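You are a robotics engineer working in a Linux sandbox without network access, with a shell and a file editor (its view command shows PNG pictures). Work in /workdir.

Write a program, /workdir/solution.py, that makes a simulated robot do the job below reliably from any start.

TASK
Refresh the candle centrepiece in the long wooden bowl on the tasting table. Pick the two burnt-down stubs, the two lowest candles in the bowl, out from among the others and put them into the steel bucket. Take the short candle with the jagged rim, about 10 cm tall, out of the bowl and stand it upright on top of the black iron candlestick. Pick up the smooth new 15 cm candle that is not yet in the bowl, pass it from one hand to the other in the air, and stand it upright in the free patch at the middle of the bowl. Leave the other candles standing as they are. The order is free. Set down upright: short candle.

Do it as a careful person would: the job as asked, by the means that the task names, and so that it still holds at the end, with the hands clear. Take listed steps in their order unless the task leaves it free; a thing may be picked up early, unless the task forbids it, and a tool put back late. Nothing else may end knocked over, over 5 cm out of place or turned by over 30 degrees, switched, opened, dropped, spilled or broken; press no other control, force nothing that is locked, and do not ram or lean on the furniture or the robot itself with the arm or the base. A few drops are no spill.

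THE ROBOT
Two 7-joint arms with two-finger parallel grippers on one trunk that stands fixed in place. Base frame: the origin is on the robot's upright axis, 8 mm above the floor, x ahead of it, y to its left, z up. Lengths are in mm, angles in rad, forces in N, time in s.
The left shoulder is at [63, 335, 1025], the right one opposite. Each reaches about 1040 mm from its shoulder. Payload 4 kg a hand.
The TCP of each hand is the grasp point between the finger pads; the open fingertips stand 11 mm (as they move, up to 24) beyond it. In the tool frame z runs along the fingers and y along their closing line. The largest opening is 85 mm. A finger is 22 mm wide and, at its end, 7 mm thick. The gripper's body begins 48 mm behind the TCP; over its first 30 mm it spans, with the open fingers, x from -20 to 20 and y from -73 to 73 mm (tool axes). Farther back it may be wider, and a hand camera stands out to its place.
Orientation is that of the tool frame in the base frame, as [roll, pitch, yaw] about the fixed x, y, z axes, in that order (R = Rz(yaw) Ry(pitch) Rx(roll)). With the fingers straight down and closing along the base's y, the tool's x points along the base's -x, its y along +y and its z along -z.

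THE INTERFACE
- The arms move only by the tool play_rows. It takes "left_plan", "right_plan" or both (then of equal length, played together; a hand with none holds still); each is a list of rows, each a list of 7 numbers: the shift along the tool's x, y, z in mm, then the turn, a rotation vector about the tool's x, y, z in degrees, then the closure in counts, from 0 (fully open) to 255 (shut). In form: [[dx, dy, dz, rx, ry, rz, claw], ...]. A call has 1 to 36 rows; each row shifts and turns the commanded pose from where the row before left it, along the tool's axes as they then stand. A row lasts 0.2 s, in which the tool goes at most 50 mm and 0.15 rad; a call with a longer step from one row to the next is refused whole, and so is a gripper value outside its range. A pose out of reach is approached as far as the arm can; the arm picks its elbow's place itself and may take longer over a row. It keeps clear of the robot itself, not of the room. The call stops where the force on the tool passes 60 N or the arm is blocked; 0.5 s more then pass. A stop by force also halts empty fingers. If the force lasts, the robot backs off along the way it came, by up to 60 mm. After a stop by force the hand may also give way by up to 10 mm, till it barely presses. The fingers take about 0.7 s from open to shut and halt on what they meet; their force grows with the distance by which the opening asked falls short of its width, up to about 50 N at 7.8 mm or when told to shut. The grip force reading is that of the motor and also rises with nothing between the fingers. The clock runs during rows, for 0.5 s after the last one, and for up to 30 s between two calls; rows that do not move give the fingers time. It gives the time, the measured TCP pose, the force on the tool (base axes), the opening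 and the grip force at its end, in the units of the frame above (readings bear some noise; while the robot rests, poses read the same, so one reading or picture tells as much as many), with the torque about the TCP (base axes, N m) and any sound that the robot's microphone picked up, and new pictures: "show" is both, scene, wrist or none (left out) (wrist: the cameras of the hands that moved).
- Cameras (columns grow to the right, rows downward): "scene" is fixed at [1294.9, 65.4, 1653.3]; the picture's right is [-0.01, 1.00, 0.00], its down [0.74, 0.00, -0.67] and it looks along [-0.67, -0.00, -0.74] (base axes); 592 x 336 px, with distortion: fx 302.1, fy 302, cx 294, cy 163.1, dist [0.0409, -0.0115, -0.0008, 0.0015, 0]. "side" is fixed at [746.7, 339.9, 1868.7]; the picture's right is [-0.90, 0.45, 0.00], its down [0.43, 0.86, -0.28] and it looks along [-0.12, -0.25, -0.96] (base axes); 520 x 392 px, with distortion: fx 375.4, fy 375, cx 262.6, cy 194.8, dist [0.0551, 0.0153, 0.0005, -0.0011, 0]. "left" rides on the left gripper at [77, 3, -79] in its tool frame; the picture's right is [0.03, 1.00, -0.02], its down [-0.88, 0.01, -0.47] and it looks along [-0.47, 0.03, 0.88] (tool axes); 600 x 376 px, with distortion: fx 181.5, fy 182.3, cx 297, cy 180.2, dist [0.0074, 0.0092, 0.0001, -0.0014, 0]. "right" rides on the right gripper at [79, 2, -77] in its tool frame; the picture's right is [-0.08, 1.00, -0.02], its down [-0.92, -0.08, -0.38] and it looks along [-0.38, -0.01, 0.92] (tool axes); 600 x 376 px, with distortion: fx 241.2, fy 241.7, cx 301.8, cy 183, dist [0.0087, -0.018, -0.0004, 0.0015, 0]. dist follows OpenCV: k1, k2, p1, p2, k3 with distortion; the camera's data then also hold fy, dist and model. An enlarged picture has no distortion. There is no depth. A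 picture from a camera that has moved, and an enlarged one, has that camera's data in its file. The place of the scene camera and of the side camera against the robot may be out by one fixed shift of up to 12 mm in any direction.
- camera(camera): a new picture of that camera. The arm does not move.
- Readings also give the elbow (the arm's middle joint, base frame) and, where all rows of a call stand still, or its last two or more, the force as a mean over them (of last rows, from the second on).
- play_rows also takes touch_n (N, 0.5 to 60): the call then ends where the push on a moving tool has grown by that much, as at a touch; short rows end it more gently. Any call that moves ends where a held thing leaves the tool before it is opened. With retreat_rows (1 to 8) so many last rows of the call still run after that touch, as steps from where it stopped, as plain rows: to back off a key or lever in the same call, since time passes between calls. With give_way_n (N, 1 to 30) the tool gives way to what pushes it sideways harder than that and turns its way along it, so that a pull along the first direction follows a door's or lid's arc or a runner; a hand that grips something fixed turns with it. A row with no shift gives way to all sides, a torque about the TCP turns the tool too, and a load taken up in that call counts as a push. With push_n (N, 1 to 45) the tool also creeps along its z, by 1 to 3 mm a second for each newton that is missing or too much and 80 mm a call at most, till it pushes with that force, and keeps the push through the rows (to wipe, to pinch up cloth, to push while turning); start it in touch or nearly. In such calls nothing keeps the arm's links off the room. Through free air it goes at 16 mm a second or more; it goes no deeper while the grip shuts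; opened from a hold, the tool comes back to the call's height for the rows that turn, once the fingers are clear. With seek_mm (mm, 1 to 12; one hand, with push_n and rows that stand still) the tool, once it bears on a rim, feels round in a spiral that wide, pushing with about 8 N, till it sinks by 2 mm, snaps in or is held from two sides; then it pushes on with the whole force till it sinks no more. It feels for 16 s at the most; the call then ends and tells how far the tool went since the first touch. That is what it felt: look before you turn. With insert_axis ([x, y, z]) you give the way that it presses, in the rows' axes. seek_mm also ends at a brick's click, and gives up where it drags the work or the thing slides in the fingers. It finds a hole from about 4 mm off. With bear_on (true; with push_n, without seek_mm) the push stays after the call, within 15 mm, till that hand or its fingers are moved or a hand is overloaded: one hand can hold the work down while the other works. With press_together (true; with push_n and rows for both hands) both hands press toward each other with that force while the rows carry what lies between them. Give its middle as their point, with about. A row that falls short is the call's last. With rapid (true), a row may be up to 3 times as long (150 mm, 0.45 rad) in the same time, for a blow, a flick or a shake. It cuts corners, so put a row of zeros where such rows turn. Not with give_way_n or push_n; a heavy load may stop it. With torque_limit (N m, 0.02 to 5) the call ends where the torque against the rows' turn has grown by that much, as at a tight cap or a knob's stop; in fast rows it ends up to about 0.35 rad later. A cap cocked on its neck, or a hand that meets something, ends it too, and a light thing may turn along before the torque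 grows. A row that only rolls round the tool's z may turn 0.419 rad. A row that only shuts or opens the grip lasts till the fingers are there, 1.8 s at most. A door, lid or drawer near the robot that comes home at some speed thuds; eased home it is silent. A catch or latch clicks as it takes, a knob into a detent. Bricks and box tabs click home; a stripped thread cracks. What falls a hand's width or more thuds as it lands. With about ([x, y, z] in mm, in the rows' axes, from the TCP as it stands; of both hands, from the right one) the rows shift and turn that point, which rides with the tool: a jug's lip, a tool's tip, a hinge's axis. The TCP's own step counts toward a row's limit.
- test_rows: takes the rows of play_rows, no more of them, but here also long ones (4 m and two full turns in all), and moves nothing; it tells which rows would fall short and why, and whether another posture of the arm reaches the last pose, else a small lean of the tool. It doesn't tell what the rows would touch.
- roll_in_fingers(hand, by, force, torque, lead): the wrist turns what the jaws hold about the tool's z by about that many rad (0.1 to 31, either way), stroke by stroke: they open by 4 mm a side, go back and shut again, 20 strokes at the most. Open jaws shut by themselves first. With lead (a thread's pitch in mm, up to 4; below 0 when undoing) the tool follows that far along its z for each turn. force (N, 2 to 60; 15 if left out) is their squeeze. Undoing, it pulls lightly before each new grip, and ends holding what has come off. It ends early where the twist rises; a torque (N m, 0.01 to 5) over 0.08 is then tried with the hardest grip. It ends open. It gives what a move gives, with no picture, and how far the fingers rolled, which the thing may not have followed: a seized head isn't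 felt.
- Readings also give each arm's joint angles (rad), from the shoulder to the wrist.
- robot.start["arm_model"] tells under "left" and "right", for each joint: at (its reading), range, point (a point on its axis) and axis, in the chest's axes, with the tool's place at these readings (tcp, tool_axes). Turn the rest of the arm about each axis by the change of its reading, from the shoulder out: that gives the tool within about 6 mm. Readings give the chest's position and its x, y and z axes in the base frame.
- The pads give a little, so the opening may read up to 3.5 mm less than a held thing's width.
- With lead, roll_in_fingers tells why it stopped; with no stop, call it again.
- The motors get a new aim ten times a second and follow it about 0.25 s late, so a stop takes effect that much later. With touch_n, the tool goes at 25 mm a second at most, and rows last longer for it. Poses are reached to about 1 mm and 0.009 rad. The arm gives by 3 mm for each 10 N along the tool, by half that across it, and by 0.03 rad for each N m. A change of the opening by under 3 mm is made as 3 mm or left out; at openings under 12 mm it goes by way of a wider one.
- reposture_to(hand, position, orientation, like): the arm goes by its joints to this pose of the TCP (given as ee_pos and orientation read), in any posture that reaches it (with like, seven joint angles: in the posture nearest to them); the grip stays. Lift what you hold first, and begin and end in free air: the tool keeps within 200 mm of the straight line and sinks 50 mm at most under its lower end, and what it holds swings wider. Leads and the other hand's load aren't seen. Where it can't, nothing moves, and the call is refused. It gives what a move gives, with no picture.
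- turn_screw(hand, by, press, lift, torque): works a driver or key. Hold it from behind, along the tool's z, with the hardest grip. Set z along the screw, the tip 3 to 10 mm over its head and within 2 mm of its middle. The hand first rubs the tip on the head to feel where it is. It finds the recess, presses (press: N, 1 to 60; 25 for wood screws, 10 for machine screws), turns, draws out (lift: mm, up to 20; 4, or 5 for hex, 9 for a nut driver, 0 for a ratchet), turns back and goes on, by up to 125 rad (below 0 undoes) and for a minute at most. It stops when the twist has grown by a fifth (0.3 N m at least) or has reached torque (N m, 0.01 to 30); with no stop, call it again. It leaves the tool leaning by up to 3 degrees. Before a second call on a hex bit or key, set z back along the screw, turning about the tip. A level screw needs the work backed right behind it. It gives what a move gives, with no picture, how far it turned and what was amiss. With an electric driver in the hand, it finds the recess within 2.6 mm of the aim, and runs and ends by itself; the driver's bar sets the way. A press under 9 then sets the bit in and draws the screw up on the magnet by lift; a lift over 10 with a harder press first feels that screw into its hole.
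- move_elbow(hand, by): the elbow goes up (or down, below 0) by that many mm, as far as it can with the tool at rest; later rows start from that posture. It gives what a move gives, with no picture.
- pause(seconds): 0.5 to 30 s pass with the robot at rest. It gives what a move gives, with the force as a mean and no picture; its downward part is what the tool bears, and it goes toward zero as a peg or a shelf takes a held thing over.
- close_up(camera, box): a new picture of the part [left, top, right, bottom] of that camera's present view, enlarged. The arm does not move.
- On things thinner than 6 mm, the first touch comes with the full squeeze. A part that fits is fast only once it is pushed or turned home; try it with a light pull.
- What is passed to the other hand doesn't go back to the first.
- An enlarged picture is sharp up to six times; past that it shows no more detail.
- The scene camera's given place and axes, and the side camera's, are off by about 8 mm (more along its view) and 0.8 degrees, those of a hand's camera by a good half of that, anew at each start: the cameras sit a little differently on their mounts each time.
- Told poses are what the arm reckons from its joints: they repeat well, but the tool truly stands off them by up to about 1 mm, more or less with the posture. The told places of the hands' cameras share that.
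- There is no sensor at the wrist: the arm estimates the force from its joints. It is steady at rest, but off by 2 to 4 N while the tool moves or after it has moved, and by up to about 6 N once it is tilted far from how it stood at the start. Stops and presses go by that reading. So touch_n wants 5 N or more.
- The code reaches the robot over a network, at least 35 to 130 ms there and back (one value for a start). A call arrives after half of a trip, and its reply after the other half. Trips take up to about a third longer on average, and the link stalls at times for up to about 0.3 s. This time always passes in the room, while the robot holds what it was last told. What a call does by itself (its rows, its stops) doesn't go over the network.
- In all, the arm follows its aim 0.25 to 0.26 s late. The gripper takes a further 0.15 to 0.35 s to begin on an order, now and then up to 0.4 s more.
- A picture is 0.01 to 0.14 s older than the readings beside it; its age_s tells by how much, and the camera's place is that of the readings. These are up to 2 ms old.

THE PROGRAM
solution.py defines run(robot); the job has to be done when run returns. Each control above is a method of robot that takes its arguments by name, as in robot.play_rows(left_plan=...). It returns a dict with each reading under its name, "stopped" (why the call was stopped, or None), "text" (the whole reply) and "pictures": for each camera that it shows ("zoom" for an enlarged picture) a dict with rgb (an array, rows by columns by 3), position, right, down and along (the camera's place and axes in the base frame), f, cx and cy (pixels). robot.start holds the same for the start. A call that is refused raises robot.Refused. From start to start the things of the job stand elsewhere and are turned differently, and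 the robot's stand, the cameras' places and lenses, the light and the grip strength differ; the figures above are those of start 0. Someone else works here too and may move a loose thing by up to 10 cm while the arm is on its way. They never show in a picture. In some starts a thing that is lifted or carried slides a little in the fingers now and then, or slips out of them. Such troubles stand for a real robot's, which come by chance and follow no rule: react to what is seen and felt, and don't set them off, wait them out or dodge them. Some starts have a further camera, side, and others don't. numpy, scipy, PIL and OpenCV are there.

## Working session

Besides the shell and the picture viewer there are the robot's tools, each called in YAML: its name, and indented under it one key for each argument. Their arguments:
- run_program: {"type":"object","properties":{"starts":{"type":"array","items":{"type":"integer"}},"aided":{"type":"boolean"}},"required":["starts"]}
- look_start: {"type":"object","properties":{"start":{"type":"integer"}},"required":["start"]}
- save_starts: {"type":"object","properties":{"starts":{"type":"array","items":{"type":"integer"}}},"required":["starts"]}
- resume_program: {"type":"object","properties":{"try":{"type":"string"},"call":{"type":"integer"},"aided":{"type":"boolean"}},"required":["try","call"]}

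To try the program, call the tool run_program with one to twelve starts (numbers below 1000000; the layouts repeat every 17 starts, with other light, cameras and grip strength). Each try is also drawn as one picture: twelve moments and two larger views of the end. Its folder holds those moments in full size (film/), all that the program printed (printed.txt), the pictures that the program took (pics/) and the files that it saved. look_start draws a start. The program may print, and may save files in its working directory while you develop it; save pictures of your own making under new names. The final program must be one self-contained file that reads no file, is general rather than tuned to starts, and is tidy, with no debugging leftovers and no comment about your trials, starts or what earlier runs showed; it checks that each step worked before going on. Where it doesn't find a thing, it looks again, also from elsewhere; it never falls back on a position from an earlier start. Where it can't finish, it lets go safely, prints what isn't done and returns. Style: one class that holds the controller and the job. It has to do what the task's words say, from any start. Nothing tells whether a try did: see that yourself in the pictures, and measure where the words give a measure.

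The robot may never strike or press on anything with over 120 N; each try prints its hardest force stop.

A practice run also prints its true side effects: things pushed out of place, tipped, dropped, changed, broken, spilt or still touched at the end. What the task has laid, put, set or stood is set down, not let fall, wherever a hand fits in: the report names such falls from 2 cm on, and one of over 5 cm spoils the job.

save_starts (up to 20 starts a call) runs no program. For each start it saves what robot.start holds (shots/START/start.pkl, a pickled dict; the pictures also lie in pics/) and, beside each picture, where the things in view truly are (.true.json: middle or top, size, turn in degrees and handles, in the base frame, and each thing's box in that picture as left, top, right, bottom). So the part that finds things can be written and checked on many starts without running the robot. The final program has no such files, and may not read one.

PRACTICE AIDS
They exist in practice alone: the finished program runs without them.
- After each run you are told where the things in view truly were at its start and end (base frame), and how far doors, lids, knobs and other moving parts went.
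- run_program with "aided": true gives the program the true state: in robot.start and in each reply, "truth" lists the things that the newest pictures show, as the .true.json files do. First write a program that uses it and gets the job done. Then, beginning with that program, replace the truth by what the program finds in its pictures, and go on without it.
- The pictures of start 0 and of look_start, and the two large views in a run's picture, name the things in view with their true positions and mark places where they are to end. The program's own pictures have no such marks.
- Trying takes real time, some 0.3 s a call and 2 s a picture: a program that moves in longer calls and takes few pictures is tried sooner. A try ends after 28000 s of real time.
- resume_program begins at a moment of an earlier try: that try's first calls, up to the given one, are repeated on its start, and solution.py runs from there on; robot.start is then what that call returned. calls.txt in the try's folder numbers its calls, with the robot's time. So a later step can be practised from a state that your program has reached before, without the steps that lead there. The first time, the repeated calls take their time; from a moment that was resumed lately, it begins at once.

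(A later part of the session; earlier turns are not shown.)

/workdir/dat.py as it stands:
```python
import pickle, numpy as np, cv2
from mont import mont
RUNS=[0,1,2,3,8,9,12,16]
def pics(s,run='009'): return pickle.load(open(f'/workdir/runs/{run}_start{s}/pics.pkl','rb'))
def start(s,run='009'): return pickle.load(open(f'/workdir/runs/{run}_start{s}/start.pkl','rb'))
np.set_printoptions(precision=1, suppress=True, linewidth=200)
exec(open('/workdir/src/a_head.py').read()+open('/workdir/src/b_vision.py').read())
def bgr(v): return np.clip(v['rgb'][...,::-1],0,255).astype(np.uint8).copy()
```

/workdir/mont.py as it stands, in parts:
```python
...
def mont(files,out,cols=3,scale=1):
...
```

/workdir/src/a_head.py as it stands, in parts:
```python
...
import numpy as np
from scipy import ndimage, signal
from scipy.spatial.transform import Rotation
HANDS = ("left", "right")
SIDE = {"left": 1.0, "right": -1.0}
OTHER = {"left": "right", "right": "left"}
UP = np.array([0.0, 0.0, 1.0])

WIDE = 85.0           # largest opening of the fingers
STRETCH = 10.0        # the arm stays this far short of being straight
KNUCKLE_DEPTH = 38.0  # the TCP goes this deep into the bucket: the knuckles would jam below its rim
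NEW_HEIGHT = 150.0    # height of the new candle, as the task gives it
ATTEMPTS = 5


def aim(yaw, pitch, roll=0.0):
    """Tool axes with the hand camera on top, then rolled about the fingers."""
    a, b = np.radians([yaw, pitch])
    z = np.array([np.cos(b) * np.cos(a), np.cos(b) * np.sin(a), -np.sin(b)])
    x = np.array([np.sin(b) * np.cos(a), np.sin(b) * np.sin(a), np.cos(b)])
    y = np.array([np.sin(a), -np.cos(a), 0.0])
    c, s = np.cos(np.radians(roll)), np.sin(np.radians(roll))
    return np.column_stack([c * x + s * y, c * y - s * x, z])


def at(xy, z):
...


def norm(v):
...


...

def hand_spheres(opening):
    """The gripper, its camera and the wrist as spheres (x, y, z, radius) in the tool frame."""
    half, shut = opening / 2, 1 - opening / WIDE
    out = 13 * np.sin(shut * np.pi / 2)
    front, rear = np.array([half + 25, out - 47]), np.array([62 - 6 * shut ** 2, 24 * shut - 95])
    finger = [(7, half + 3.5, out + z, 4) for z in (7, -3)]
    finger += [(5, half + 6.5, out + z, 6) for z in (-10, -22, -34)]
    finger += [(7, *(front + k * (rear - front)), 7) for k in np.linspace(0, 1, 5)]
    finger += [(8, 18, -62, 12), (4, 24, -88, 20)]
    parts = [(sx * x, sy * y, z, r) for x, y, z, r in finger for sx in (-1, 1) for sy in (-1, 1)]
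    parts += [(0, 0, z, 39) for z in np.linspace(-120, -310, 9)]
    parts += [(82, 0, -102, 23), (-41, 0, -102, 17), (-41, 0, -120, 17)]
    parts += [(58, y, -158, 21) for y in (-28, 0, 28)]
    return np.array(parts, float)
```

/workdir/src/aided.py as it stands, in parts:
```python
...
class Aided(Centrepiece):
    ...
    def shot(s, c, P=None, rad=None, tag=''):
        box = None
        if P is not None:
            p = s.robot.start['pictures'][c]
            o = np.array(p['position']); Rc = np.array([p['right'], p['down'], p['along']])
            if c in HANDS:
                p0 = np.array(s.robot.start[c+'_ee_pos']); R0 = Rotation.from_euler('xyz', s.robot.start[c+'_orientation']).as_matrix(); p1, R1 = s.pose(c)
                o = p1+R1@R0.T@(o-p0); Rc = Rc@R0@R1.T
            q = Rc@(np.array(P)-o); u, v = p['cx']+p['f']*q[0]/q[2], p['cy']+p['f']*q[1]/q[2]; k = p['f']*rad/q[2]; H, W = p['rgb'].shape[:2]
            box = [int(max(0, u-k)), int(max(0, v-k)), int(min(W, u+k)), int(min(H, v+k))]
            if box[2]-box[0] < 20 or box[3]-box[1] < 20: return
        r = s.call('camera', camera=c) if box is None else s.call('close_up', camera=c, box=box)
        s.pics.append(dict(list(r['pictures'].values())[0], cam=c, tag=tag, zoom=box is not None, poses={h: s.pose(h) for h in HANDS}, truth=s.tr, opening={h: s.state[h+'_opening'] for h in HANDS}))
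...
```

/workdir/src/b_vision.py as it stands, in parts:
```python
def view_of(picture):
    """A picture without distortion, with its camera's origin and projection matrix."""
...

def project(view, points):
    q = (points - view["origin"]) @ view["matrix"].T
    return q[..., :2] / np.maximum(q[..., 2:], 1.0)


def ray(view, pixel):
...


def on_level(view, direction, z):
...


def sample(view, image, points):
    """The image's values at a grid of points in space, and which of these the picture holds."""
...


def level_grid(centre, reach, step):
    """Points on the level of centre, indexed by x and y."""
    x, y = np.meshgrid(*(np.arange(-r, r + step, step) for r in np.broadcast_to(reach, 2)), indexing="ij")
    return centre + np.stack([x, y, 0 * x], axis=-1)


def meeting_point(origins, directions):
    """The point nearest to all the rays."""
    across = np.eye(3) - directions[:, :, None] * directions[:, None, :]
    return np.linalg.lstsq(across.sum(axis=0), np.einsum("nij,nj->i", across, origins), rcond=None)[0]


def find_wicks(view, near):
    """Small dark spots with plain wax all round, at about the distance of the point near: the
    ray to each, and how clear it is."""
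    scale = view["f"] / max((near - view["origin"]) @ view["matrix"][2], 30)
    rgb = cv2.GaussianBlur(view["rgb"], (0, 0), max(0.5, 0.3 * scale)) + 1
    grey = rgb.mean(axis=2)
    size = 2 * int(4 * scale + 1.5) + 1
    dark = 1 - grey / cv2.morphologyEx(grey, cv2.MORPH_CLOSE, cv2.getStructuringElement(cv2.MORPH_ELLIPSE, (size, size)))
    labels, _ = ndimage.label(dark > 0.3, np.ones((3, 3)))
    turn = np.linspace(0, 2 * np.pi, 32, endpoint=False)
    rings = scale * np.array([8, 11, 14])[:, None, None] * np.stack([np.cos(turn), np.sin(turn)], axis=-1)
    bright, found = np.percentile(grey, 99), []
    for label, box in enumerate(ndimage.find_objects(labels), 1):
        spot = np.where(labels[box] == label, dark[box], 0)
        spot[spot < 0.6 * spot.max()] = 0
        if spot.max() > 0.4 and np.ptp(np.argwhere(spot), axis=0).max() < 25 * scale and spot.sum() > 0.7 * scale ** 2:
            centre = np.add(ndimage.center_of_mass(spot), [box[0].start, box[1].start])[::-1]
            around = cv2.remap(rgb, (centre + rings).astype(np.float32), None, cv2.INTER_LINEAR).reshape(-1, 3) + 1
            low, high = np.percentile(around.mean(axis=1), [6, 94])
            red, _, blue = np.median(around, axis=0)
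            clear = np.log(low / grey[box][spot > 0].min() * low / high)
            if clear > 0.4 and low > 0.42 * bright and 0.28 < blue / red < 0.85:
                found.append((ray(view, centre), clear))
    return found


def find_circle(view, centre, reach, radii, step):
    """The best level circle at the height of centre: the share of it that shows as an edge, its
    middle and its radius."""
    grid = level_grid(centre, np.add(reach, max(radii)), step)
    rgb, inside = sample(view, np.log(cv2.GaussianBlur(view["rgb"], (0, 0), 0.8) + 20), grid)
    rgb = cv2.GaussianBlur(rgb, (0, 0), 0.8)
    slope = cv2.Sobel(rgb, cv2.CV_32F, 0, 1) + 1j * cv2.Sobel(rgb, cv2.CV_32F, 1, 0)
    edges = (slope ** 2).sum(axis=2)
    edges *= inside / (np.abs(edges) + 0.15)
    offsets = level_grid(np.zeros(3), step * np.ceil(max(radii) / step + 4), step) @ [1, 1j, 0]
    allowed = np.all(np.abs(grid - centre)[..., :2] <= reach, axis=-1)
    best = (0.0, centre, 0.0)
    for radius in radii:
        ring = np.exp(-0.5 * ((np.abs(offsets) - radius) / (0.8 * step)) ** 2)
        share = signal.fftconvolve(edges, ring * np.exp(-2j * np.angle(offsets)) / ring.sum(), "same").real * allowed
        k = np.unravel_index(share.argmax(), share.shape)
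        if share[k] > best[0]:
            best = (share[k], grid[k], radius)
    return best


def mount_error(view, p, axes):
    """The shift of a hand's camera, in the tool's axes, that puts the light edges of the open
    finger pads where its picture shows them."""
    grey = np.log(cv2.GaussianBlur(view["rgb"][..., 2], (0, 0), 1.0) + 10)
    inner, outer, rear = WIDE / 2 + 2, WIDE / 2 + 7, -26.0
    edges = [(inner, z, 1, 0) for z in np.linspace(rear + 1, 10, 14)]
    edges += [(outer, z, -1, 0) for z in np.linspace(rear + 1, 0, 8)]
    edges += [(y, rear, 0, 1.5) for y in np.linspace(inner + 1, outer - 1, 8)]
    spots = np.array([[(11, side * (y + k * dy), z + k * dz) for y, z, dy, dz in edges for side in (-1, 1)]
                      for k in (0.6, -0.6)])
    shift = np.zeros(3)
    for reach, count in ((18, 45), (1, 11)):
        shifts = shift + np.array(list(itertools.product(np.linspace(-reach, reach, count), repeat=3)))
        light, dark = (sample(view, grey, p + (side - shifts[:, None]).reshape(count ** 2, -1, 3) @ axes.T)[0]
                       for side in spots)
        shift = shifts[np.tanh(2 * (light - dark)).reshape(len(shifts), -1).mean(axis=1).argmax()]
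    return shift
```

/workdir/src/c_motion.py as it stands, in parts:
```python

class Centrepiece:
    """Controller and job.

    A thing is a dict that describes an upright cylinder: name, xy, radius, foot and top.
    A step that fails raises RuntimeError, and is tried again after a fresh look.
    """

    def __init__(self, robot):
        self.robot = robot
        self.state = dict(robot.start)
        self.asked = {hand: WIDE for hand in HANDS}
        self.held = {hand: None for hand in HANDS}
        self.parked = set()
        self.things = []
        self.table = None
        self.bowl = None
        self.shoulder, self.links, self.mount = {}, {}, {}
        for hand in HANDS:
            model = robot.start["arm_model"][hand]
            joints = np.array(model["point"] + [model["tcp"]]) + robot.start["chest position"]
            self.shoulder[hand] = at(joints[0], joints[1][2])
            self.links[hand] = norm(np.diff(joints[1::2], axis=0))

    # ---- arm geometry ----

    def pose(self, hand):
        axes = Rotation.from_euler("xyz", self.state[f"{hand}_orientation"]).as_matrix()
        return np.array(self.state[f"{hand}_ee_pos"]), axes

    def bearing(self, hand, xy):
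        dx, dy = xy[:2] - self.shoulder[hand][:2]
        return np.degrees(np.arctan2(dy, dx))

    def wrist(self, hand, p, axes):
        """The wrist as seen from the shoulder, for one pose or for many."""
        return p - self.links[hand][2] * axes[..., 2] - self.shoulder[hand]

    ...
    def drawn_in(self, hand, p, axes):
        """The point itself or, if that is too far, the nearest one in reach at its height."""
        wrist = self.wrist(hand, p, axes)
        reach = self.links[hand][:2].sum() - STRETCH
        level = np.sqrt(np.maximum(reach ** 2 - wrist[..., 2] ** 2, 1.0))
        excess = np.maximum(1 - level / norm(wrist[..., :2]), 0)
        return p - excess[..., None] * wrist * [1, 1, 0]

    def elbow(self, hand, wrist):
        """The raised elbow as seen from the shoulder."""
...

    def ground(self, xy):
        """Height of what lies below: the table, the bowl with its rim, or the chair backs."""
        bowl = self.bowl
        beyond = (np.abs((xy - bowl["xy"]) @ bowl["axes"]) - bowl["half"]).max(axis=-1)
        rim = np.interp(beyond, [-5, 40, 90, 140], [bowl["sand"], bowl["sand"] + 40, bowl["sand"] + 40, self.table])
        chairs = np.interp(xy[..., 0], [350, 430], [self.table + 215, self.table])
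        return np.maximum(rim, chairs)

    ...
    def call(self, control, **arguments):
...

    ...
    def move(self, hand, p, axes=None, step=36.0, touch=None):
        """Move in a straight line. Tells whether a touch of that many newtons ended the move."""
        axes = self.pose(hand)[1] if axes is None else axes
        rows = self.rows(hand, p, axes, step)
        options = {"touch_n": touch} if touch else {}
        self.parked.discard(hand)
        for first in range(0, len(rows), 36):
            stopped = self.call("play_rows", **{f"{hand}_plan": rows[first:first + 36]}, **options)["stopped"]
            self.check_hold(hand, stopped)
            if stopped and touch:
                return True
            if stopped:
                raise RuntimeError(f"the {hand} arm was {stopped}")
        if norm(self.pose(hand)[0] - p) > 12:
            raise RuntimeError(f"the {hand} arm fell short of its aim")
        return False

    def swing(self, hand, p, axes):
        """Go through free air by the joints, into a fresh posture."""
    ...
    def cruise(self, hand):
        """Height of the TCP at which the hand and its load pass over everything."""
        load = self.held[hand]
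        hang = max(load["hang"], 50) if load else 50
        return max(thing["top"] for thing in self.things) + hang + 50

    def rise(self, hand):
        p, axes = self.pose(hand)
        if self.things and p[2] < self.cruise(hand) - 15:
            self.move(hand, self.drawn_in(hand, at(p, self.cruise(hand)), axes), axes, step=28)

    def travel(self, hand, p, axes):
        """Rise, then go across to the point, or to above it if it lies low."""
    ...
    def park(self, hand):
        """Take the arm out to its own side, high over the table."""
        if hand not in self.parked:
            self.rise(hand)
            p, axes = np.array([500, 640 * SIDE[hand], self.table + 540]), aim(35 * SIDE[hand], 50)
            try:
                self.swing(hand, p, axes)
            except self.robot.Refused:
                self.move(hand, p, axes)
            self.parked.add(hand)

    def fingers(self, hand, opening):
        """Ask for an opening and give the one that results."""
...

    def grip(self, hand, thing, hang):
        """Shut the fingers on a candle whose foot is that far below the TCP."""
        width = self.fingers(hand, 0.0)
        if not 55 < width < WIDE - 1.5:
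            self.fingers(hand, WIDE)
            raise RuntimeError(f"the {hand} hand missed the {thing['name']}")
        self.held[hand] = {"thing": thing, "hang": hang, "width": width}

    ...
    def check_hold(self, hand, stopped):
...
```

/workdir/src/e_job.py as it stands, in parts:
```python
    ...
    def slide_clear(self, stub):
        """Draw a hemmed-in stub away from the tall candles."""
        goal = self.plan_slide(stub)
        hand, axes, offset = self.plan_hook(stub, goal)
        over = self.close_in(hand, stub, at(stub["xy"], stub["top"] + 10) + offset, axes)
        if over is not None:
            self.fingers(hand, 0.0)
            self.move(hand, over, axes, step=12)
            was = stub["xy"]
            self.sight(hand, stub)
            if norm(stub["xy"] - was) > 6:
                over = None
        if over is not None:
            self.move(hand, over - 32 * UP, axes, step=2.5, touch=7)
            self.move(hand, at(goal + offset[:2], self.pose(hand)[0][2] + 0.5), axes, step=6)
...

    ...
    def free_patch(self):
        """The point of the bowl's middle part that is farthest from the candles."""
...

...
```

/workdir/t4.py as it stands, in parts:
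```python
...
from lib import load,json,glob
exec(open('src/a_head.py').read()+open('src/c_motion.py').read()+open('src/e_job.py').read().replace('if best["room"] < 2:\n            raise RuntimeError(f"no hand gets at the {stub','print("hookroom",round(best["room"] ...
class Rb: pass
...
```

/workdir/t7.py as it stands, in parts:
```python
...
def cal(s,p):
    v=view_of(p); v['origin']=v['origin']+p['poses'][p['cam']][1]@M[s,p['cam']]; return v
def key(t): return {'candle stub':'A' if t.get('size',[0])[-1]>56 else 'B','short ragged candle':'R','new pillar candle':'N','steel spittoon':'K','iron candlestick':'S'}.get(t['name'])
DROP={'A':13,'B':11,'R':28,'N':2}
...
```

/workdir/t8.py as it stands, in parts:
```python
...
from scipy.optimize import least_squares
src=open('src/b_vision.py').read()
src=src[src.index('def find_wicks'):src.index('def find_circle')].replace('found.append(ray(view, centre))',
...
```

View /workdir/v/a.png

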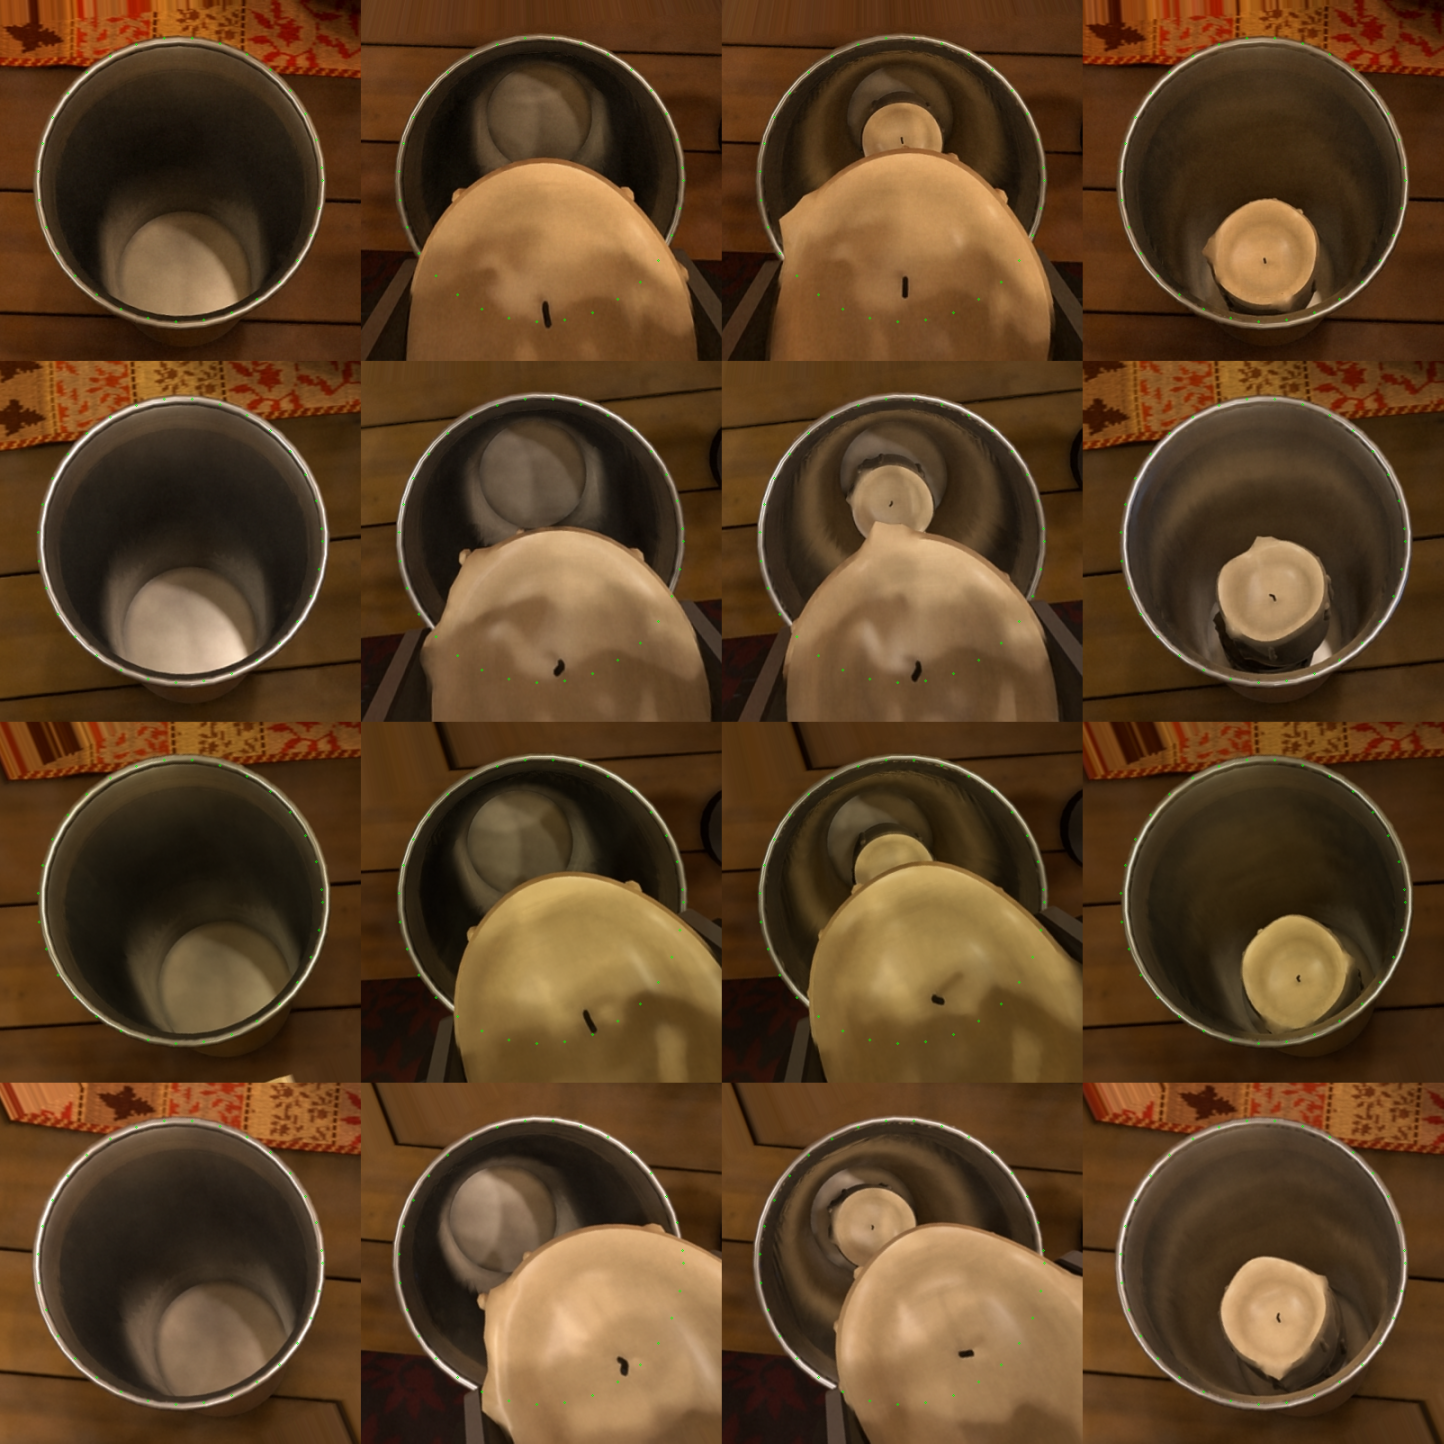

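```bash
cd /workdir && cp -r src src_old1 && python3 - <<'EOF'
s=open('src/a_head.py').read()
s=s.replace("from scipy import ndimage, signal","from scipy import ndimage, optimize, signal")
a=s.index("WIDE = 85.0"); b=s.index("def aim")
s=s[:a]+'''WIDE = 85.0                    # largest opening of the fingers
STRETCH = 10.0                 # the arm stays this far short of being straight
ARM_MASSES = (1.98, 2.0, 1.04)  # kg, the arm's weight shared out to elbow, wrist and TCP
SHOULDER_MOMENT = 3580.0       # kg mm that the shoulder holds up
WAX_MASS = 0.0052              # kg for each mm of a heavy candle's height
KNUCKLE_DEPTH = 38.0           # the TCP goes this deep into the bucket: the knuckles would jam below

# Rough sizes: height, radius, and how far the mark (wick, rim or plate) lies below the top.
SIZES = {"bucket": (152, 79, 0), "candlestick": (203, 45, 0), "new candle": (150, 37, 5),
         "stub": (56, 38, 15), "jagged candle": (104, 39, 34), "tall candle": (170, 50, 10)}
# Places to look from, measured from the thing that is looked for.
VIEWPOINTS = ((-150, 130), (-150, -110), (-50, 170), (-240, 20), (-50, -150), (-60, 20), (-230, 190), (-230, -170))
ATTEMPTS = 6


'''+s[b:]
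s=s.replace('''def hand_spheres''','''def make_thing(name, mark, foot):
    """An upright cylinder that stands at the height foot and has its mark at that point."""
    _, radius, sunk = SIZES[name]
    return {"name": name, "xy": mark[:2], "radius": radius, "foot": foot, "top": mark[2] + sunk, "mark": mark[2]}


def mark_of(thing):
    return at(thing["xy"], thing["mark"])


def stand_at(thing, foot):
    lift = foot[2] - thing["foot"]
    thing.update(xy=foot[:2], foot=foot[2], top=thing["top"] + lift, mark=thing["mark"] + lift)


def hand_spheres''')
open('src/a_head.py','w').write(s)

s=open('src/b_vision.py').read()
s=s.replace('''def project(view''','''def turned_view(view, turn):
    """The view of a hand's camera, turned about the TCP by a rotation vector in the tool's axes."""
    p, axes = view["pose"]
    rotation = Rotation.from_rotvec(axes @ turn).as_matrix()
    return {**view, "origin": p + rotation @ (view["origin"] - p), "matrix": view["matrix"] @ rotation.T}


def pixels_per_mm(view, point):
    return view["f"] / max((point - view["origin"]) @ view["matrix"][2], 30.0)


def project(view''')
s=s.replace('''    scale = view["f"] / max((near - view["origin"]) @ view["matrix"][2], 30)
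''','''    scale = pixels_per_mm(view, near)
''').replace('''at about the distance of the point near: the
    ray to each, and how clear it is."""''','''at about the distance of the point near, as
    sightings: (view, pixel, clearness)."""''').replace("found.append((ray(view, centre), clear))","found.append((view, centre, clear))")
a=s.index('def meeting_point'); b=s.index('def find_wicks')
s=s[:a]+'''def rays_of(sightings):
    """Origins and directions."""
    return np.array([[view["origin"], ray(view, pixel)] for view, pixel, _ in sightings]).reshape(-1, 2, 3)


def misses(rays, point):
    return np.cross(point - rays[:, 0], rays[:, 1])


def meeting_point(rays):
    across = np.eye(3) - rays[:, 1, :, None] * rays[:, 1, None, :]
    return np.linalg.lstsq(across.sum(axis=0), np.einsum("nij,nj->i", across, rays[:, 0]), rcond=None)[0]


def triangulate(sightings, tolerance, plausible):
    """The points on which sightings from different places agree, the best attested first, each
    with its sightings."""
    rays, clear = rays_of(sightings), np.array([sighting[2] for sighting in sightings])
    places = np.array([np.argmax(norm(rays[:, 0] - origin) < 20) for origin in rays[:, 0]])
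    pairs = [list(pair) for pair in itertools.combinations(range(len(rays)), 2) if np.ptp(places[list(pair)])]
    points = [meeting_point(rays[pair]) for pair in pairs if np.dot(*rays[pair, 1]) < 0.98]
    gaps = [norm(misses(rays, point)) for point in points if plausible(point)]
    votes = np.array([np.where(gap < tolerance, clear * (1 - 0.5 * gap / tolerance), 0) for gap in gaps])
    found = []
    while len(votes):
        by_place = np.stack([votes[:, places == place].max(axis=1) for place in set(places)], axis=1)
        score = by_place.sum(axis=1) - by_place.max(axis=1)
        if score.max() < 0.35:
            break
        members = np.flatnonzero(votes[score.argmax()])
        point = meeting_point(rays[members])
        votes[:, members] = 0
        if all(norm(point[:2] - other[:2]) > 60 for other, _ in found):
            found.append((point, [sightings[k] for k in members]))
    return found


'''+s[b:]
a=s.index('def find_circle'); b=s.index('def mount_error')
s=s[:a]+'''def find_circle(view, centre, reach, radii, step, rim=False, allow=None):
    """The best level circle about the point centre, as a sighting whose clearness is the share of
    it that shows: as an edge or, for a rim, as a bright line. allow tells where its middle may be."""
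    grid = level_grid(centre, np.add(reach, max(radii) + 3 * step), step)
    rgb, inside = sample(view, np.log(cv2.GaussianBlur(view["rgb"], (0, 0), 0.8) + 20), grid)
    if rim:
        xx, xy, yy = (ndimage.gaussian_filter(rgb[..., 2], 1.2, order) for order in ((2, 0), (1, 1), (0, 2)))
        across = 6 * (yy - xx - 2j * xy)
    else:
        x, y = (ndimage.gaussian_filter(rgb, (1, 1, 0), order) for order in ((1, 0, 0), (0, 1, 0)))
        across = 64 * ((x + 1j * y) ** 2).sum(axis=2)
    across = across * inside / (np.abs(across) + 0.15)
    offsets = level_grid(np.zeros(3), step * np.ceil(max(radii) / step + 3), step) @ [1, 1j, 0]
    allowed = np.all(np.abs(grid - centre)[..., :2] <= reach, axis=-1) & (allow(grid) if allow else True)
    best = (view, np.zeros(2), 0.0)
    for radius in radii:
        ring = np.exp(-0.5 * ((np.abs(offsets) - radius) / (0.8 * step)) ** 2)
        share = signal.fftconvolve(across, ring * np.exp(-2j * np.angle(offsets)) / ring.sum(), "same").real * allowed
        k = np.unravel_index(share.argmax(), share.shape)
        if share[k] > best[2]:
            best = (view, project(view, grid[k]), share[k])
    return best


def pale_parts(view):
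    """1 where the picture shows wax or sand, 0 on wood, cloth and iron."""
    blue = cv2.medianBlur(view["rgb"][..., 2].astype(np.uint8), 5)
    return cv2.threshold(blue, 0, 1, cv2.THRESH_OTSU)[1].astype(np.float32)


def best_level(views, images, grid, levels):
    """The height of the level on which the details of these images fall together."""
    scores = []
    for z in levels:
        details = []
        for view, image in zip(views, images):
            flat, inside = sample(view, image, grid + z * UP)
            details.append(inside * np.tanh(8 * (cv2.GaussianBlur(flat, (0, 0), 1) - cv2.GaussianBlur(flat, (0, 0), 3))))
        scores.append((np.sum(details, axis=0) ** 2).sum() - np.square(details).sum())
    return levels[np.argmax(scores)]


def outline_of_sand(views, grid):
    """Middle, axes (across and along) and half sizes of the largest area that is pale in the views."""
    samples = [sample(view, pale_parts(view), grid) for view in views]
    pale, seen = sum(value * inside for value, inside in samples), sum(inside for _, inside in samples)
    labels, count = ndimage.label(ndimage.binary_closing(pale > 0.6 * seen + 0.1, iterations=4))
    if not count:
        raise RuntimeError("the bowl is not to be seen")
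    points = grid[labels == 1 + np.bincount(labels.ravel())[1:].argmax()][:, :2]
    axes = np.linalg.eigh(np.cov(points.T))[1]
    axes = axes * np.sign(np.diag(axes))
    low, high = np.percentile(points @ axes, [1, 99], axis=0)
    return {"xy": axes @ (low + high) / 2, "axes": axes, "half": (high - low) / 2}


'''+s[b:]
s=s.replace('''np.arange(-r, r + step, step)''','''np.arange(-r, r + step / 2, step)''')
open('src/b_vision.py','w').write(s)

s=open('src/c_motion.py').read()
a=s.index('class Centrepiece'); b=s.index('    # ---- arm geometry')
s='''class Centrepiece:
    """Controller and job. A step that fails raises RuntimeError and is tried again after a fresh look."""

    def __init__(self, robot):
        self.robot = robot
        self.state = dict(robot.start)
        self.asked = {hand: WIDE for hand in HANDS}
        self.held = {hand: None for hand in HANDS}
        self.parked = set()
        self.things, self.stubs = [], []
        self.table = self.ceiling = self.bowl = None
        self.bucket = self.stick = self.new = self.jagged = self.taker = None
        self.shoulder, self.links, self.cameras = {}, {}, {}
        for hand in HANDS:
            model = robot.start["arm_model"][hand]
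            joints = np.array(model["point"] + [model["tcp"]]) + robot.start["chest position"]
            self.shoulder[hand] = at(joints[0], joints[1][2])
            self.links[hand] = norm(np.diff(joints[1::2], axis=0))
            view, (p, axes) = view_of(robot.start["pictures"][hand]), self.pose(hand)
            self.cameras[hand] = {**view, "origin": (view["origin"] - p) @ axes, "matrix": view["matrix"] @ axes,
                                  "shift": np.zeros(3), "turn": np.zeros(3)}

'''+s[b:]
s=s.replace('''        """The point itself or, if that is too far, the nearest one in reach at its height."""
        wrist = self.wrist(hand, p, axes)
        reach = self.links[hand][:2].sum() - STRETCH
        level = np.sqrt(np.maximum(reach ** 2 - wrist[..., 2] ** 2, 1.0))
        excess = np.maximum(1 - level / norm(wrist[..., :2]), 0)
        return p - excess[..., None] * wrist * [1, 1, 0]
''','''        """The point itself or the nearest one at its height where the arm reaches and bears its load."""
        wrist = self.wrist(hand, p, axes)
        reach, out = self.links[hand][:2].sum() - STRETCH, norm(wrist[..., :2])
        excess = out - np.sqrt(np.maximum(reach ** 2 - wrist[..., 2] ** 2, 1.0))
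        if self.held[hand]:
            masses = np.add(ARM_MASSES, [0, 0, self.held[hand]["mass"]])
            levers = [norm(v[..., :2]) for v in (self.elbow(hand, wrist), wrist, p - self.shoulder[hand])]
            excess = np.maximum(excess, (masses @ levers - SHOULDER_MOMENT) / (masses @ [0.6, 1, 1]))
        return p - (np.maximum(excess, 0) / out)[..., None] * wrist * [1, 1, 0]
''')
s=s.replace('''    def ground(self, xy):
        """Height of what lies below: the table, the bowl with its rim, or the chair backs."""
        bowl = self.bowl
        beyond = (np.abs((xy - bowl["xy"]) @ bowl["axes"]) - bowl["half"]).max(axis=-1)
        rim = np.interp(beyond, [-5, 40, 90, 140], [bowl["sand"], bowl["sand"] + 40, bowl["sand"] + 40, self.table])
''','''    def off_sand(self, xy):
        """How far outside the bowl's sand a place lies; below zero, inside."""
        return (np.abs((xy[..., :2] - self.bowl["xy"]) @ self.bowl["axes"]) - self.bowl["half"]).max(axis=-1)

    def ground(self, xy):
        """Height of what lies below: the table, the bowl with its rim, or the chair backs."""
        sand = self.bowl["sand"]
        rim = np.interp(self.off_sand(xy), [-5, 40, 90, 140], [sand, sand + 40, sand + 40, self.table])
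''')
s=s.replace('''        hang = max(load["hang"], 50) if load else 50
        return max(thing["top"] for thing in self.things) + hang + 50
''','''        return self.ceiling + 50 + (max(load["hang"], 50) if load else 50)
''').replace("if self.things and p[2] <","if self.ceiling and p[2] <").replace("self.table + 540]","self.shoulder[hand][2] + 275]")
s=s.replace("self.check_hold(hand, stopped)","self.check_holds()")
a=s.index('    def grip(')
s=s[:a]+'''    def grip(self, hand, thing, foot):
        """Shut the fingers on an upright candle whose foot is at that point."""
        width = self.fingers(hand, 0.0)
        if not 55 < width < WIDE - 1.5:
            self.fingers(hand, WIDE)
            raise RuntimeError(f"the {hand} hand missed the {thing['name']}")
        p, axes = self.pose(hand)
        self.held[hand] = {"thing": thing, "width": width, "mass": WAX_MASS * (thing["top"] - thing["foot"]),
                           "pitch": np.degrees(np.arcsin(-axes[2, 2])), "hang": p[2] - foot[2],
                           "lead": (foot - p) @ np.cross(UP, axes[:, 1])}

    def carried(self, hand, axes):
        """The way from the TCP to the foot of the held candle, while that is upright."""
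        load = self.held[hand]
        return load["lead"] * np.cross(UP, axes[:, 1]) - load["hang"] * UP

    def release(self, hand, opening=WIDE):
        self.held[hand] = None
        self.fingers(hand, opening)

    def check_holds(self):
        """Notice a candle that has left the fingers; it is then looked for below them."""
        for hand, load in self.held.items():
            if load and self.state[f"{hand}_opening"] < load["width"] - 15:
                self.held[hand] = None
                p, _ = self.pose(hand)
                stand_at(load["thing"], at(p, self.bowl["sand"] if self.off_sand(p) < 40 else self.table))
                raise RuntimeError(f"the {load['thing']['name']} slipped out of the {hand} hand")

'''
open('src/c_motion.py','w').write(s)
EOF
cat > src/d_seeing.py <<'EOF'
    # ---- seeing ----

    def look(self, hand, centre=None, reach=None):
        """A view of the hand's camera: the whole picture, or an enlarged one about a point."""
        camera, (p, axes) = self.cameras[hand], self.pose(hand)
        if centre is None:
            picture = self.call("camera", camera=hand)["pictures"][hand]
        else:
            local, size = (centre - p) @ axes, np.array(camera["rgb"].shape[1::-1])
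            half = np.clip(reach * pixels_per_mm(camera, local), 20, size / 2)
            middle = np.clip(project(camera, local), half, size - half)
            box = [int(edge) for edge in np.r_[middle - half, middle + half]]
            picture = self.call("close_up", camera=hand, box=box)["pictures"]["zoom"]
        view = {**view_of(picture), "hand": hand, "pose": (p, axes)}
        view["origin"] = view["origin"] + axes @ camera["shift"]
        return turned_view(view, camera["turn"])

    def gaze(self, hand, target, offset):
        """Go to that offset from the target, high up, and face it so that it shows past the fingers."""
        p = at(target[:2] + offset, self.cruise(hand))
        ahead = self.bearing(hand, p)
        way = target - self.drawn_in(hand, p, aim(ahead, 55)) - aim(ahead, 55) @ self.cameras[hand]["origin"]
        yaw = ahead + np.clip(np.degrees(np.arctan2(way[1], way[0])) - ahead, -25, 25)
        pitch = np.degrees(np.arctan2(-way[2], way @ aim(yaw, 0)[:, 2])) - 12
        self.travel(hand, p, aim(yaw, np.clip(pitch, 35, 60)))

    def marks(self, hand, thing, reach):
        """Sightings of what may be the thing's mark, up to that far from where it should be."""
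        mark, radius = mark_of(thing), thing["radius"]
        if thing["name"] in ("bucket", "candlestick"):
            view = self.look(hand, mark, reach + radius)
            radii = np.arange(0.92 * radius, 1.09 * radius, 1.0)
            circle = find_circle(view, mark, reach, radii, 1.25, rim=thing["name"] == "bucket")
            return [circle] if circle[2] > 0.36 else []
        others = np.array([mark_of(other) for other in self.things if other is not thing])
        return [wick for wick in find_wicks(self.look(hand, mark, reach + 20), mark)
                if norm(misses(rays_of([wick]), others)).min() > 8]

    def sight(self, hand, thing, reach=25):
        """Correct the thing's place by one picture. Tells whether it was seen."""
        for view, pixel, _ in sorted(self.marks(hand, thing, reach), key=lambda sighting: -sighting[2]):
            xy = on_level(view, ray(view, pixel), thing["mark"])[:2]
            if norm(xy - thing["xy"]) < reach:
                thing["xy"] = xy
                return True
        return False

    def seek(self, thing, hand=None, viewpoints=VIEWPOINTS):
        """Find the thing, upright, near where it last was: look from several places till two agree."""
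        hand, mark = hand or self.nearer_hand(thing["xy"]), mark_of(thing)
        self.park(OTHER[hand])
        sightings = []
        for offset in viewpoints:
            self.gaze(hand, mark, offset)
            sightings += self.marks(hand, thing, 120)
            found = triangulate(sightings, 4, lambda p: norm(p - mark) < 170 and abs(p[2] - mark[2]) < 14)
            if found:
                point = found[0][0]
                thing.update(xy=point[:2], mark=point[2], top=thing["top"] + point[2] - mark[2])
                return
        raise RuntimeError(f"the {thing['name']} is not to be seen standing")

    def locate_load(self, hand):
        """Measure, with the cameras of both hands, how the candle sits in the fingers."""
        load, (p, axes) = self.held[hand], self.pose(hand)
        wick = p + self.carried(hand, axes) + (load["thing"]["mark"] - load["thing"]["foot"]) * UP
        sightings = [sighting for eye in HANDS for sighting in find_wicks(self.look(eye, wick, 55), wick)]
        for point, _ in triangulate(sightings, 4, lambda q: norm(q - wick) < 35)[:1]:
            load["hang"] += wick[2] - point[2]
            load["lead"] += (point - wick) @ np.cross(UP, axes[:, 1])

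    def survey(self, attempt):
        """Find the table, the bowl and everything in and before it. Each attempt looks from other places."""
        views = []
        for hand in HANDS:
            self.swing(hand, self.shoulder[hand] + [420 - 30 * attempt, SIDE[hand] * (50 * attempt - 30), 260], aim(0, 52))
            p, axes = self.pose(hand)
            self.cameras[hand]["shift"] += mount_error(self.look(hand, p - 8 * axes[:, 2], 55), p, axes)
            views.append(self.look(hand))
        grid = level_grid(np.array([900.0, 0, 0]), (400, 1300), 5)
        greys = [np.log(view["rgb"].mean(axis=2) + 20) for view in views]
        self.table = best_level(views, greys, grid, np.arange(600.0, 950, 4))
        self.ceiling = self.table + 340
        self.bowl = outline_of_sand(views, grid + (self.table + 50) * UP)

        sightings, (across, along) = [], self.bowl["axes"].T
        stations = np.linspace(1, -1, 6) * (0.95 - 0.1 * attempt) * self.bowl["half"][1]
        for k, station in enumerate(stations):
            centre = self.bowl["xy"] + station * along + 30 * across
            hand = "left" if k < 2 or (k < 4 and centre[1] > 0) else "right"
            self.park(OTHER[hand])
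            self.gaze(hand, at(centre, self.table + 160), (-240 if (k + attempt) % 2 else -140, 0))
            views.append(self.look(hand))
            for aside in (-190, 190):
                tile = at(centre + (np.clip(station + aside, stations[-1] + 140, stations[0] - 140) - station) * along,
                          self.table + 160)
                sightings += find_wicks(self.look(hand, tile, 125), tile)

        def in_bowl(p):
            return self.off_sand(p) < 20 and 50 < p[2] - self.table < 340

        turns = self.align_cameras([group for _, group in triangulate(sightings, 10, in_bowl)])
        views = [turned_view(view, turns[view["hand"]]) for view in views]
        sightings = [(turned_view(view, turns[view["hand"]]), *rest) for view, *rest in sightings]
        self.measure_bowl(views)
        self.name_candles([point for point, _ in triangulate(sightings, 4, in_bowl)])
        self.bucket, self.stick, self.new = (self.discover(name, views) for name in ("bucket", "candlestick", "new candle"))
        self.ceiling = max(thing["top"] for thing in self.things)
        self.taker = self.nearer_hand(self.free_patch())

    def align_cameras(self, groups):
        """Turn each hand's camera so that the rays to every wick meet. Gives the turns."""
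        def errors(turns):
            parts = [turns / 0.008]
            for group in groups:
                rays = rays_of([(turned_view(view, turns.reshape(2, 3)[HANDS.index(view["hand"])]), *rest)
                                for view, *rest in group])
                parts.append(misses(rays, meeting_point(rays)).ravel())
            return np.concatenate(parts)

        turns = dict(zip(HANDS, optimize.least_squares(errors, np.zeros(6), loss="soft_l1").x.reshape(2, 3)))
        for hand in HANDS:
            self.cameras[hand]["turn"] += turns[hand]
        return turns

    def measure_bowl(self, views):
        grid = level_grid(at(self.bowl["xy"], 0), (400, 900), 4)
        greys = [np.log(view["rgb"].mean(axis=2) + 20) for view in views]
        self.table = best_level(views, greys, grid, self.table + np.arange(-14, 15, 2))
        sand = best_level(views, [pale_parts(view) for view in views], grid, self.table + np.arange(20, 71, 2))
        self.bowl = {**outline_of_sand(views, grid + sand * UP), "sand": sand}
        if not 2.5 < self.bowl["half"][1] / self.bowl["half"][0] < 6:
            raise RuntimeError("the long bowl is not to be seen")

    def name_candles(self, wicks):
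        """The two lowest candles in the bowl are the stubs, and the next is the jagged one."""
        sand = self.bowl["sand"]
        wicks = sorted((wick for wick in wicks if wick[2] > sand + 18), key=lambda wick: wick[2])
        names = itertools.chain(["stub", "stub", "jagged candle"], itertools.repeat("tall candle"))
        self.things = [make_thing(name, wick, sand) for name, wick in zip(names, wicks)]
        if len(wicks) < 5 or any(abs(low["top"] - sand - SIZES[low["name"]][0]) > 20 for low in self.things[:3]):
            raise RuntimeError("two stubs and a jagged candle are not to be seen in the bowl")
        self.stubs, self.jagged = self.things[:2], self.things[2]

    def discover(self, name, views):
        """Find a round thing on the table beside the bowl, and measure it from close by."""
        height, radius, sunk = SIZES[name]
        centre, places = np.array([750, 0, self.table + height]), []
        for view in views:
            def allow(grid, view=view):
                free = self.off_sand(grid) > 50 + radius
                for thing in self.things:
                    free &= norm(grid[..., :2] - thing["xy"]) > thing["radius"] + radius - 15
                pale = sample(view, pale_parts(view), grid)[0] > 0.5
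                return free & pale if name == "new candle" else free

            radii = radius * np.linspace(0.92, 1.08, 5)
            _, pixel, share = find_circle(view, centre, (400, 950), radii, 3.5, name == "bucket", allow)
            if share > 0.45:
                places.append((on_level(view, ray(view, pixel), centre[2]), share))
        while places:
            place = max(places, key=lambda a: sum(share ** 3 for b, share in places if norm(a[0] - b) < 30))[0]
            places = [other for other in places if norm(other[0] - place) > 30]
            thing = make_thing(name, place - sunk * UP, self.table)
            try:
                self.seek(thing, viewpoints=VIEWPOINTS[:4])
            except RuntimeError:
                continue
            self.things.append(thing)
            return thing
        raise RuntimeError(f"the {name} is not to be seen")

EOF
python3 - <<'EOF'
s=open('/workdir/src/c_motion.py').read()
s=s.replace('''    def wrist(self''','''    def nearer_hand(self, xy):
        return min(HANDS, key=lambda hand: norm(xy[:2] - self.shoulder[hand][:2]))

    def wrist(self''',1)
open('/workdir/src/c_motion.py','w').write(s)
EOF
cat > t12.py <<'EOF'
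from t7 import *
import time
ims=[]
for s in RUNS:
    P=[p for p in pics(s) if p['cam']!='side']; T={key(t):t for t in start(s)['truth'] if key(t)}
    mid=[t for t in start(s)['truth'] if 'middle' in t['name']][0]; a=np.radians(mid['yaw']-180); ax=np.array([[np.cos(a),-np.sin(a)],[np.sin(a),np.cos(a)]]); m=np.array(mid['top'])
    V=[cal(s,p) for p in P if p['tag']=='s1']; A=[cal(s,p) for p in P if p['tag'] in('s0','s1','s2')]
    t=time.time(); grid=level_grid(np.array([900.0, 0, 0]), (400, 1300), 5)
    tb=best_level(V,[np.log(v['rgb'].mean(axis=2)+20) for v in V],grid,np.arange(600.,950,4)); t1=time.time()-t
    b=outline_of_sand(V,grid+(tb+50)*UP)
    g=level_grid(at(b['xy'],0),(400,900),4)
    sand=best_level(A,[pale_parts(v) for v in A],g,tb+np.arange(20,71,2)); c=outline_of_sand(A,g+sand*UP)
    f=lambda b:f"{(b['xy']-m[:2])@ax} {np.degrees(np.arctan2(b['axes'][1,0],b['axes'][0,0])-a+np.pi)%360-180:.1f} {b['half']}"
    print(s,'table',tb-T['N']['foot_top_z'][0],'sand',sand-m[2],f(b),'|',f(c),f'{t1:.1f}s',end=' ')
    o=[]
    for p in P:
        if p['zoom'] and 'steel' in p['tag']:
            v=cal(s,p); x=[x for x in p['truth'] if key(x)=='K'][0]; X=at(x['centre'],x['foot_top_z'][1])
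            _,px,q=find_circle(v,X+[7,-5,0],25,np.arange(.92*79,1.09*79),1.25,True); o.append(f"{q:.2f}{(on_level(v,ray(v,px),X[2])-X)[:2]}")
    X=at(T['K']['centre'],T['K']['foot_top_z'][1])
    for v in A[:4]:
        _,px,q=find_circle(v,at((750,0),X[2]),(400,950),79*np.linspace(.92,1.08,5),3.5,True); o.append(f"w{q:.2f} e{norm(on_level(v,ray(v,px),X[2])-X):.0f}")
    print(*o[:2],*o[4:5],*o[-4:])
    S=[sample(v,pale_parts(v),g+sand*UP) for v in A]; ims.append(cv2.cvtColor((255*sum(a*i for a,i in S)/np.maximum(sum(i for a,i in S),1)).astype(np.uint8)[::-1,::-1],cv2.COLOR_GRAY2BGR))
mont(ims,'v/a.png',4)
EOF
python3 t12.py
```

```text
0 table -12.0 sand -5.0 [ 18.8 -49.8] 1.4 [136.  463.2] | [  17.5 -100.3] 3.5 [137.6 512.3] 0.8s 0.73[-1.2  0.6] 0.48[1.3 0.6] 0.51[1.3 0.6] w0.61 e4 w0.36 e10 w0.73 e3 w0.69 e8
1 table 8.0 sand 1.0 [ 13.8 -59.4] 2.9 [141.3 474.1] | [ 21.7 -62.7] 3.5 [146.9 477.9] 0.6s 0.77[-1.2  1.8] 0.57[0.1 0.6] 0.58[1.3 0.6] w0.78 e1 w0.44 e4 w0.73 e5 w0.57 e1
2 table 58.0 sand 33.0 [ -6.8 -31.7] 2.6 [138.4 425.3] | [  1.5 -86. ] 3.8 [133.9 490.5] 0.6s 0.76[ 0.1 -1.9] 0.52[2.6 0.6] 0.49[2.6 0.6] w0.61 e4 w0.74 e7 w0.72 e4 w0.79 e4
3 table -6.0 sand 1.0 [ 11.3 -47.8] 0.9 [131.2 457.2] | [ 25.1 -57.7] 2.8 [149.5 467.2] 0.6s 0.73[-1.2 -0.7] 0.54[ 1.3 -0.7] 0.55[ 1.3 -0.7] w0.71 e4 w0.74 e9 w0.72 e1 w0.72 e6
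8 table 26.0 sand 5.0 [  1.3 -31.9] 0.2 [134.5 437. ] | [ 18.8 -58.4] 2.1 [145.7 473.6] 0.6s 0.72[ 1.3 -1.9] 0.49[ 2.6 -0.7] 0.48[ 2.6 -0.7] w0.64 e4 w0.37 e965 w0.75 e4 w0.73 e7
9 table 7.0 sand 4.0 [  42.1 -104.1] 7.4 [180.  516.2] | [ 32.3 -80.5] 3.2 [158.6 492. ] 0.6s 0.75[0.1 0.6] 0.51[1.3 1.8] 0.55[1.3 1.8] w0.65 e0 w0.70 e3 w0.70 e0 w0.75 e0
12 table 2.0 sand -1.0 [ 28.5 -78.5] 4.2 [156.9 494.2] | [ 30.2 -65.9] 3.3 [154.1 480.8] 0.6s 0.77[0.1 0.6] 0.53[ 2.6 -0.7] 0.52[ 2.6 -0.7] w0.81 e3 w0.73 e2 w0.74 e2 w0.74 e2
16 table 6.0 sand 7.0 [ 34.3 -95. ] 5.6 [159.8 507.7] | [ 28.1 -83.1] 4.9 [152.3 495.6] 0.6s 0.79[0.1 3.1] 0.51[1.3 1.8] 0.51[1.3 1.8] w0.71 e1 w0.75 e3 w0.74 e2 w0.75 e2
```

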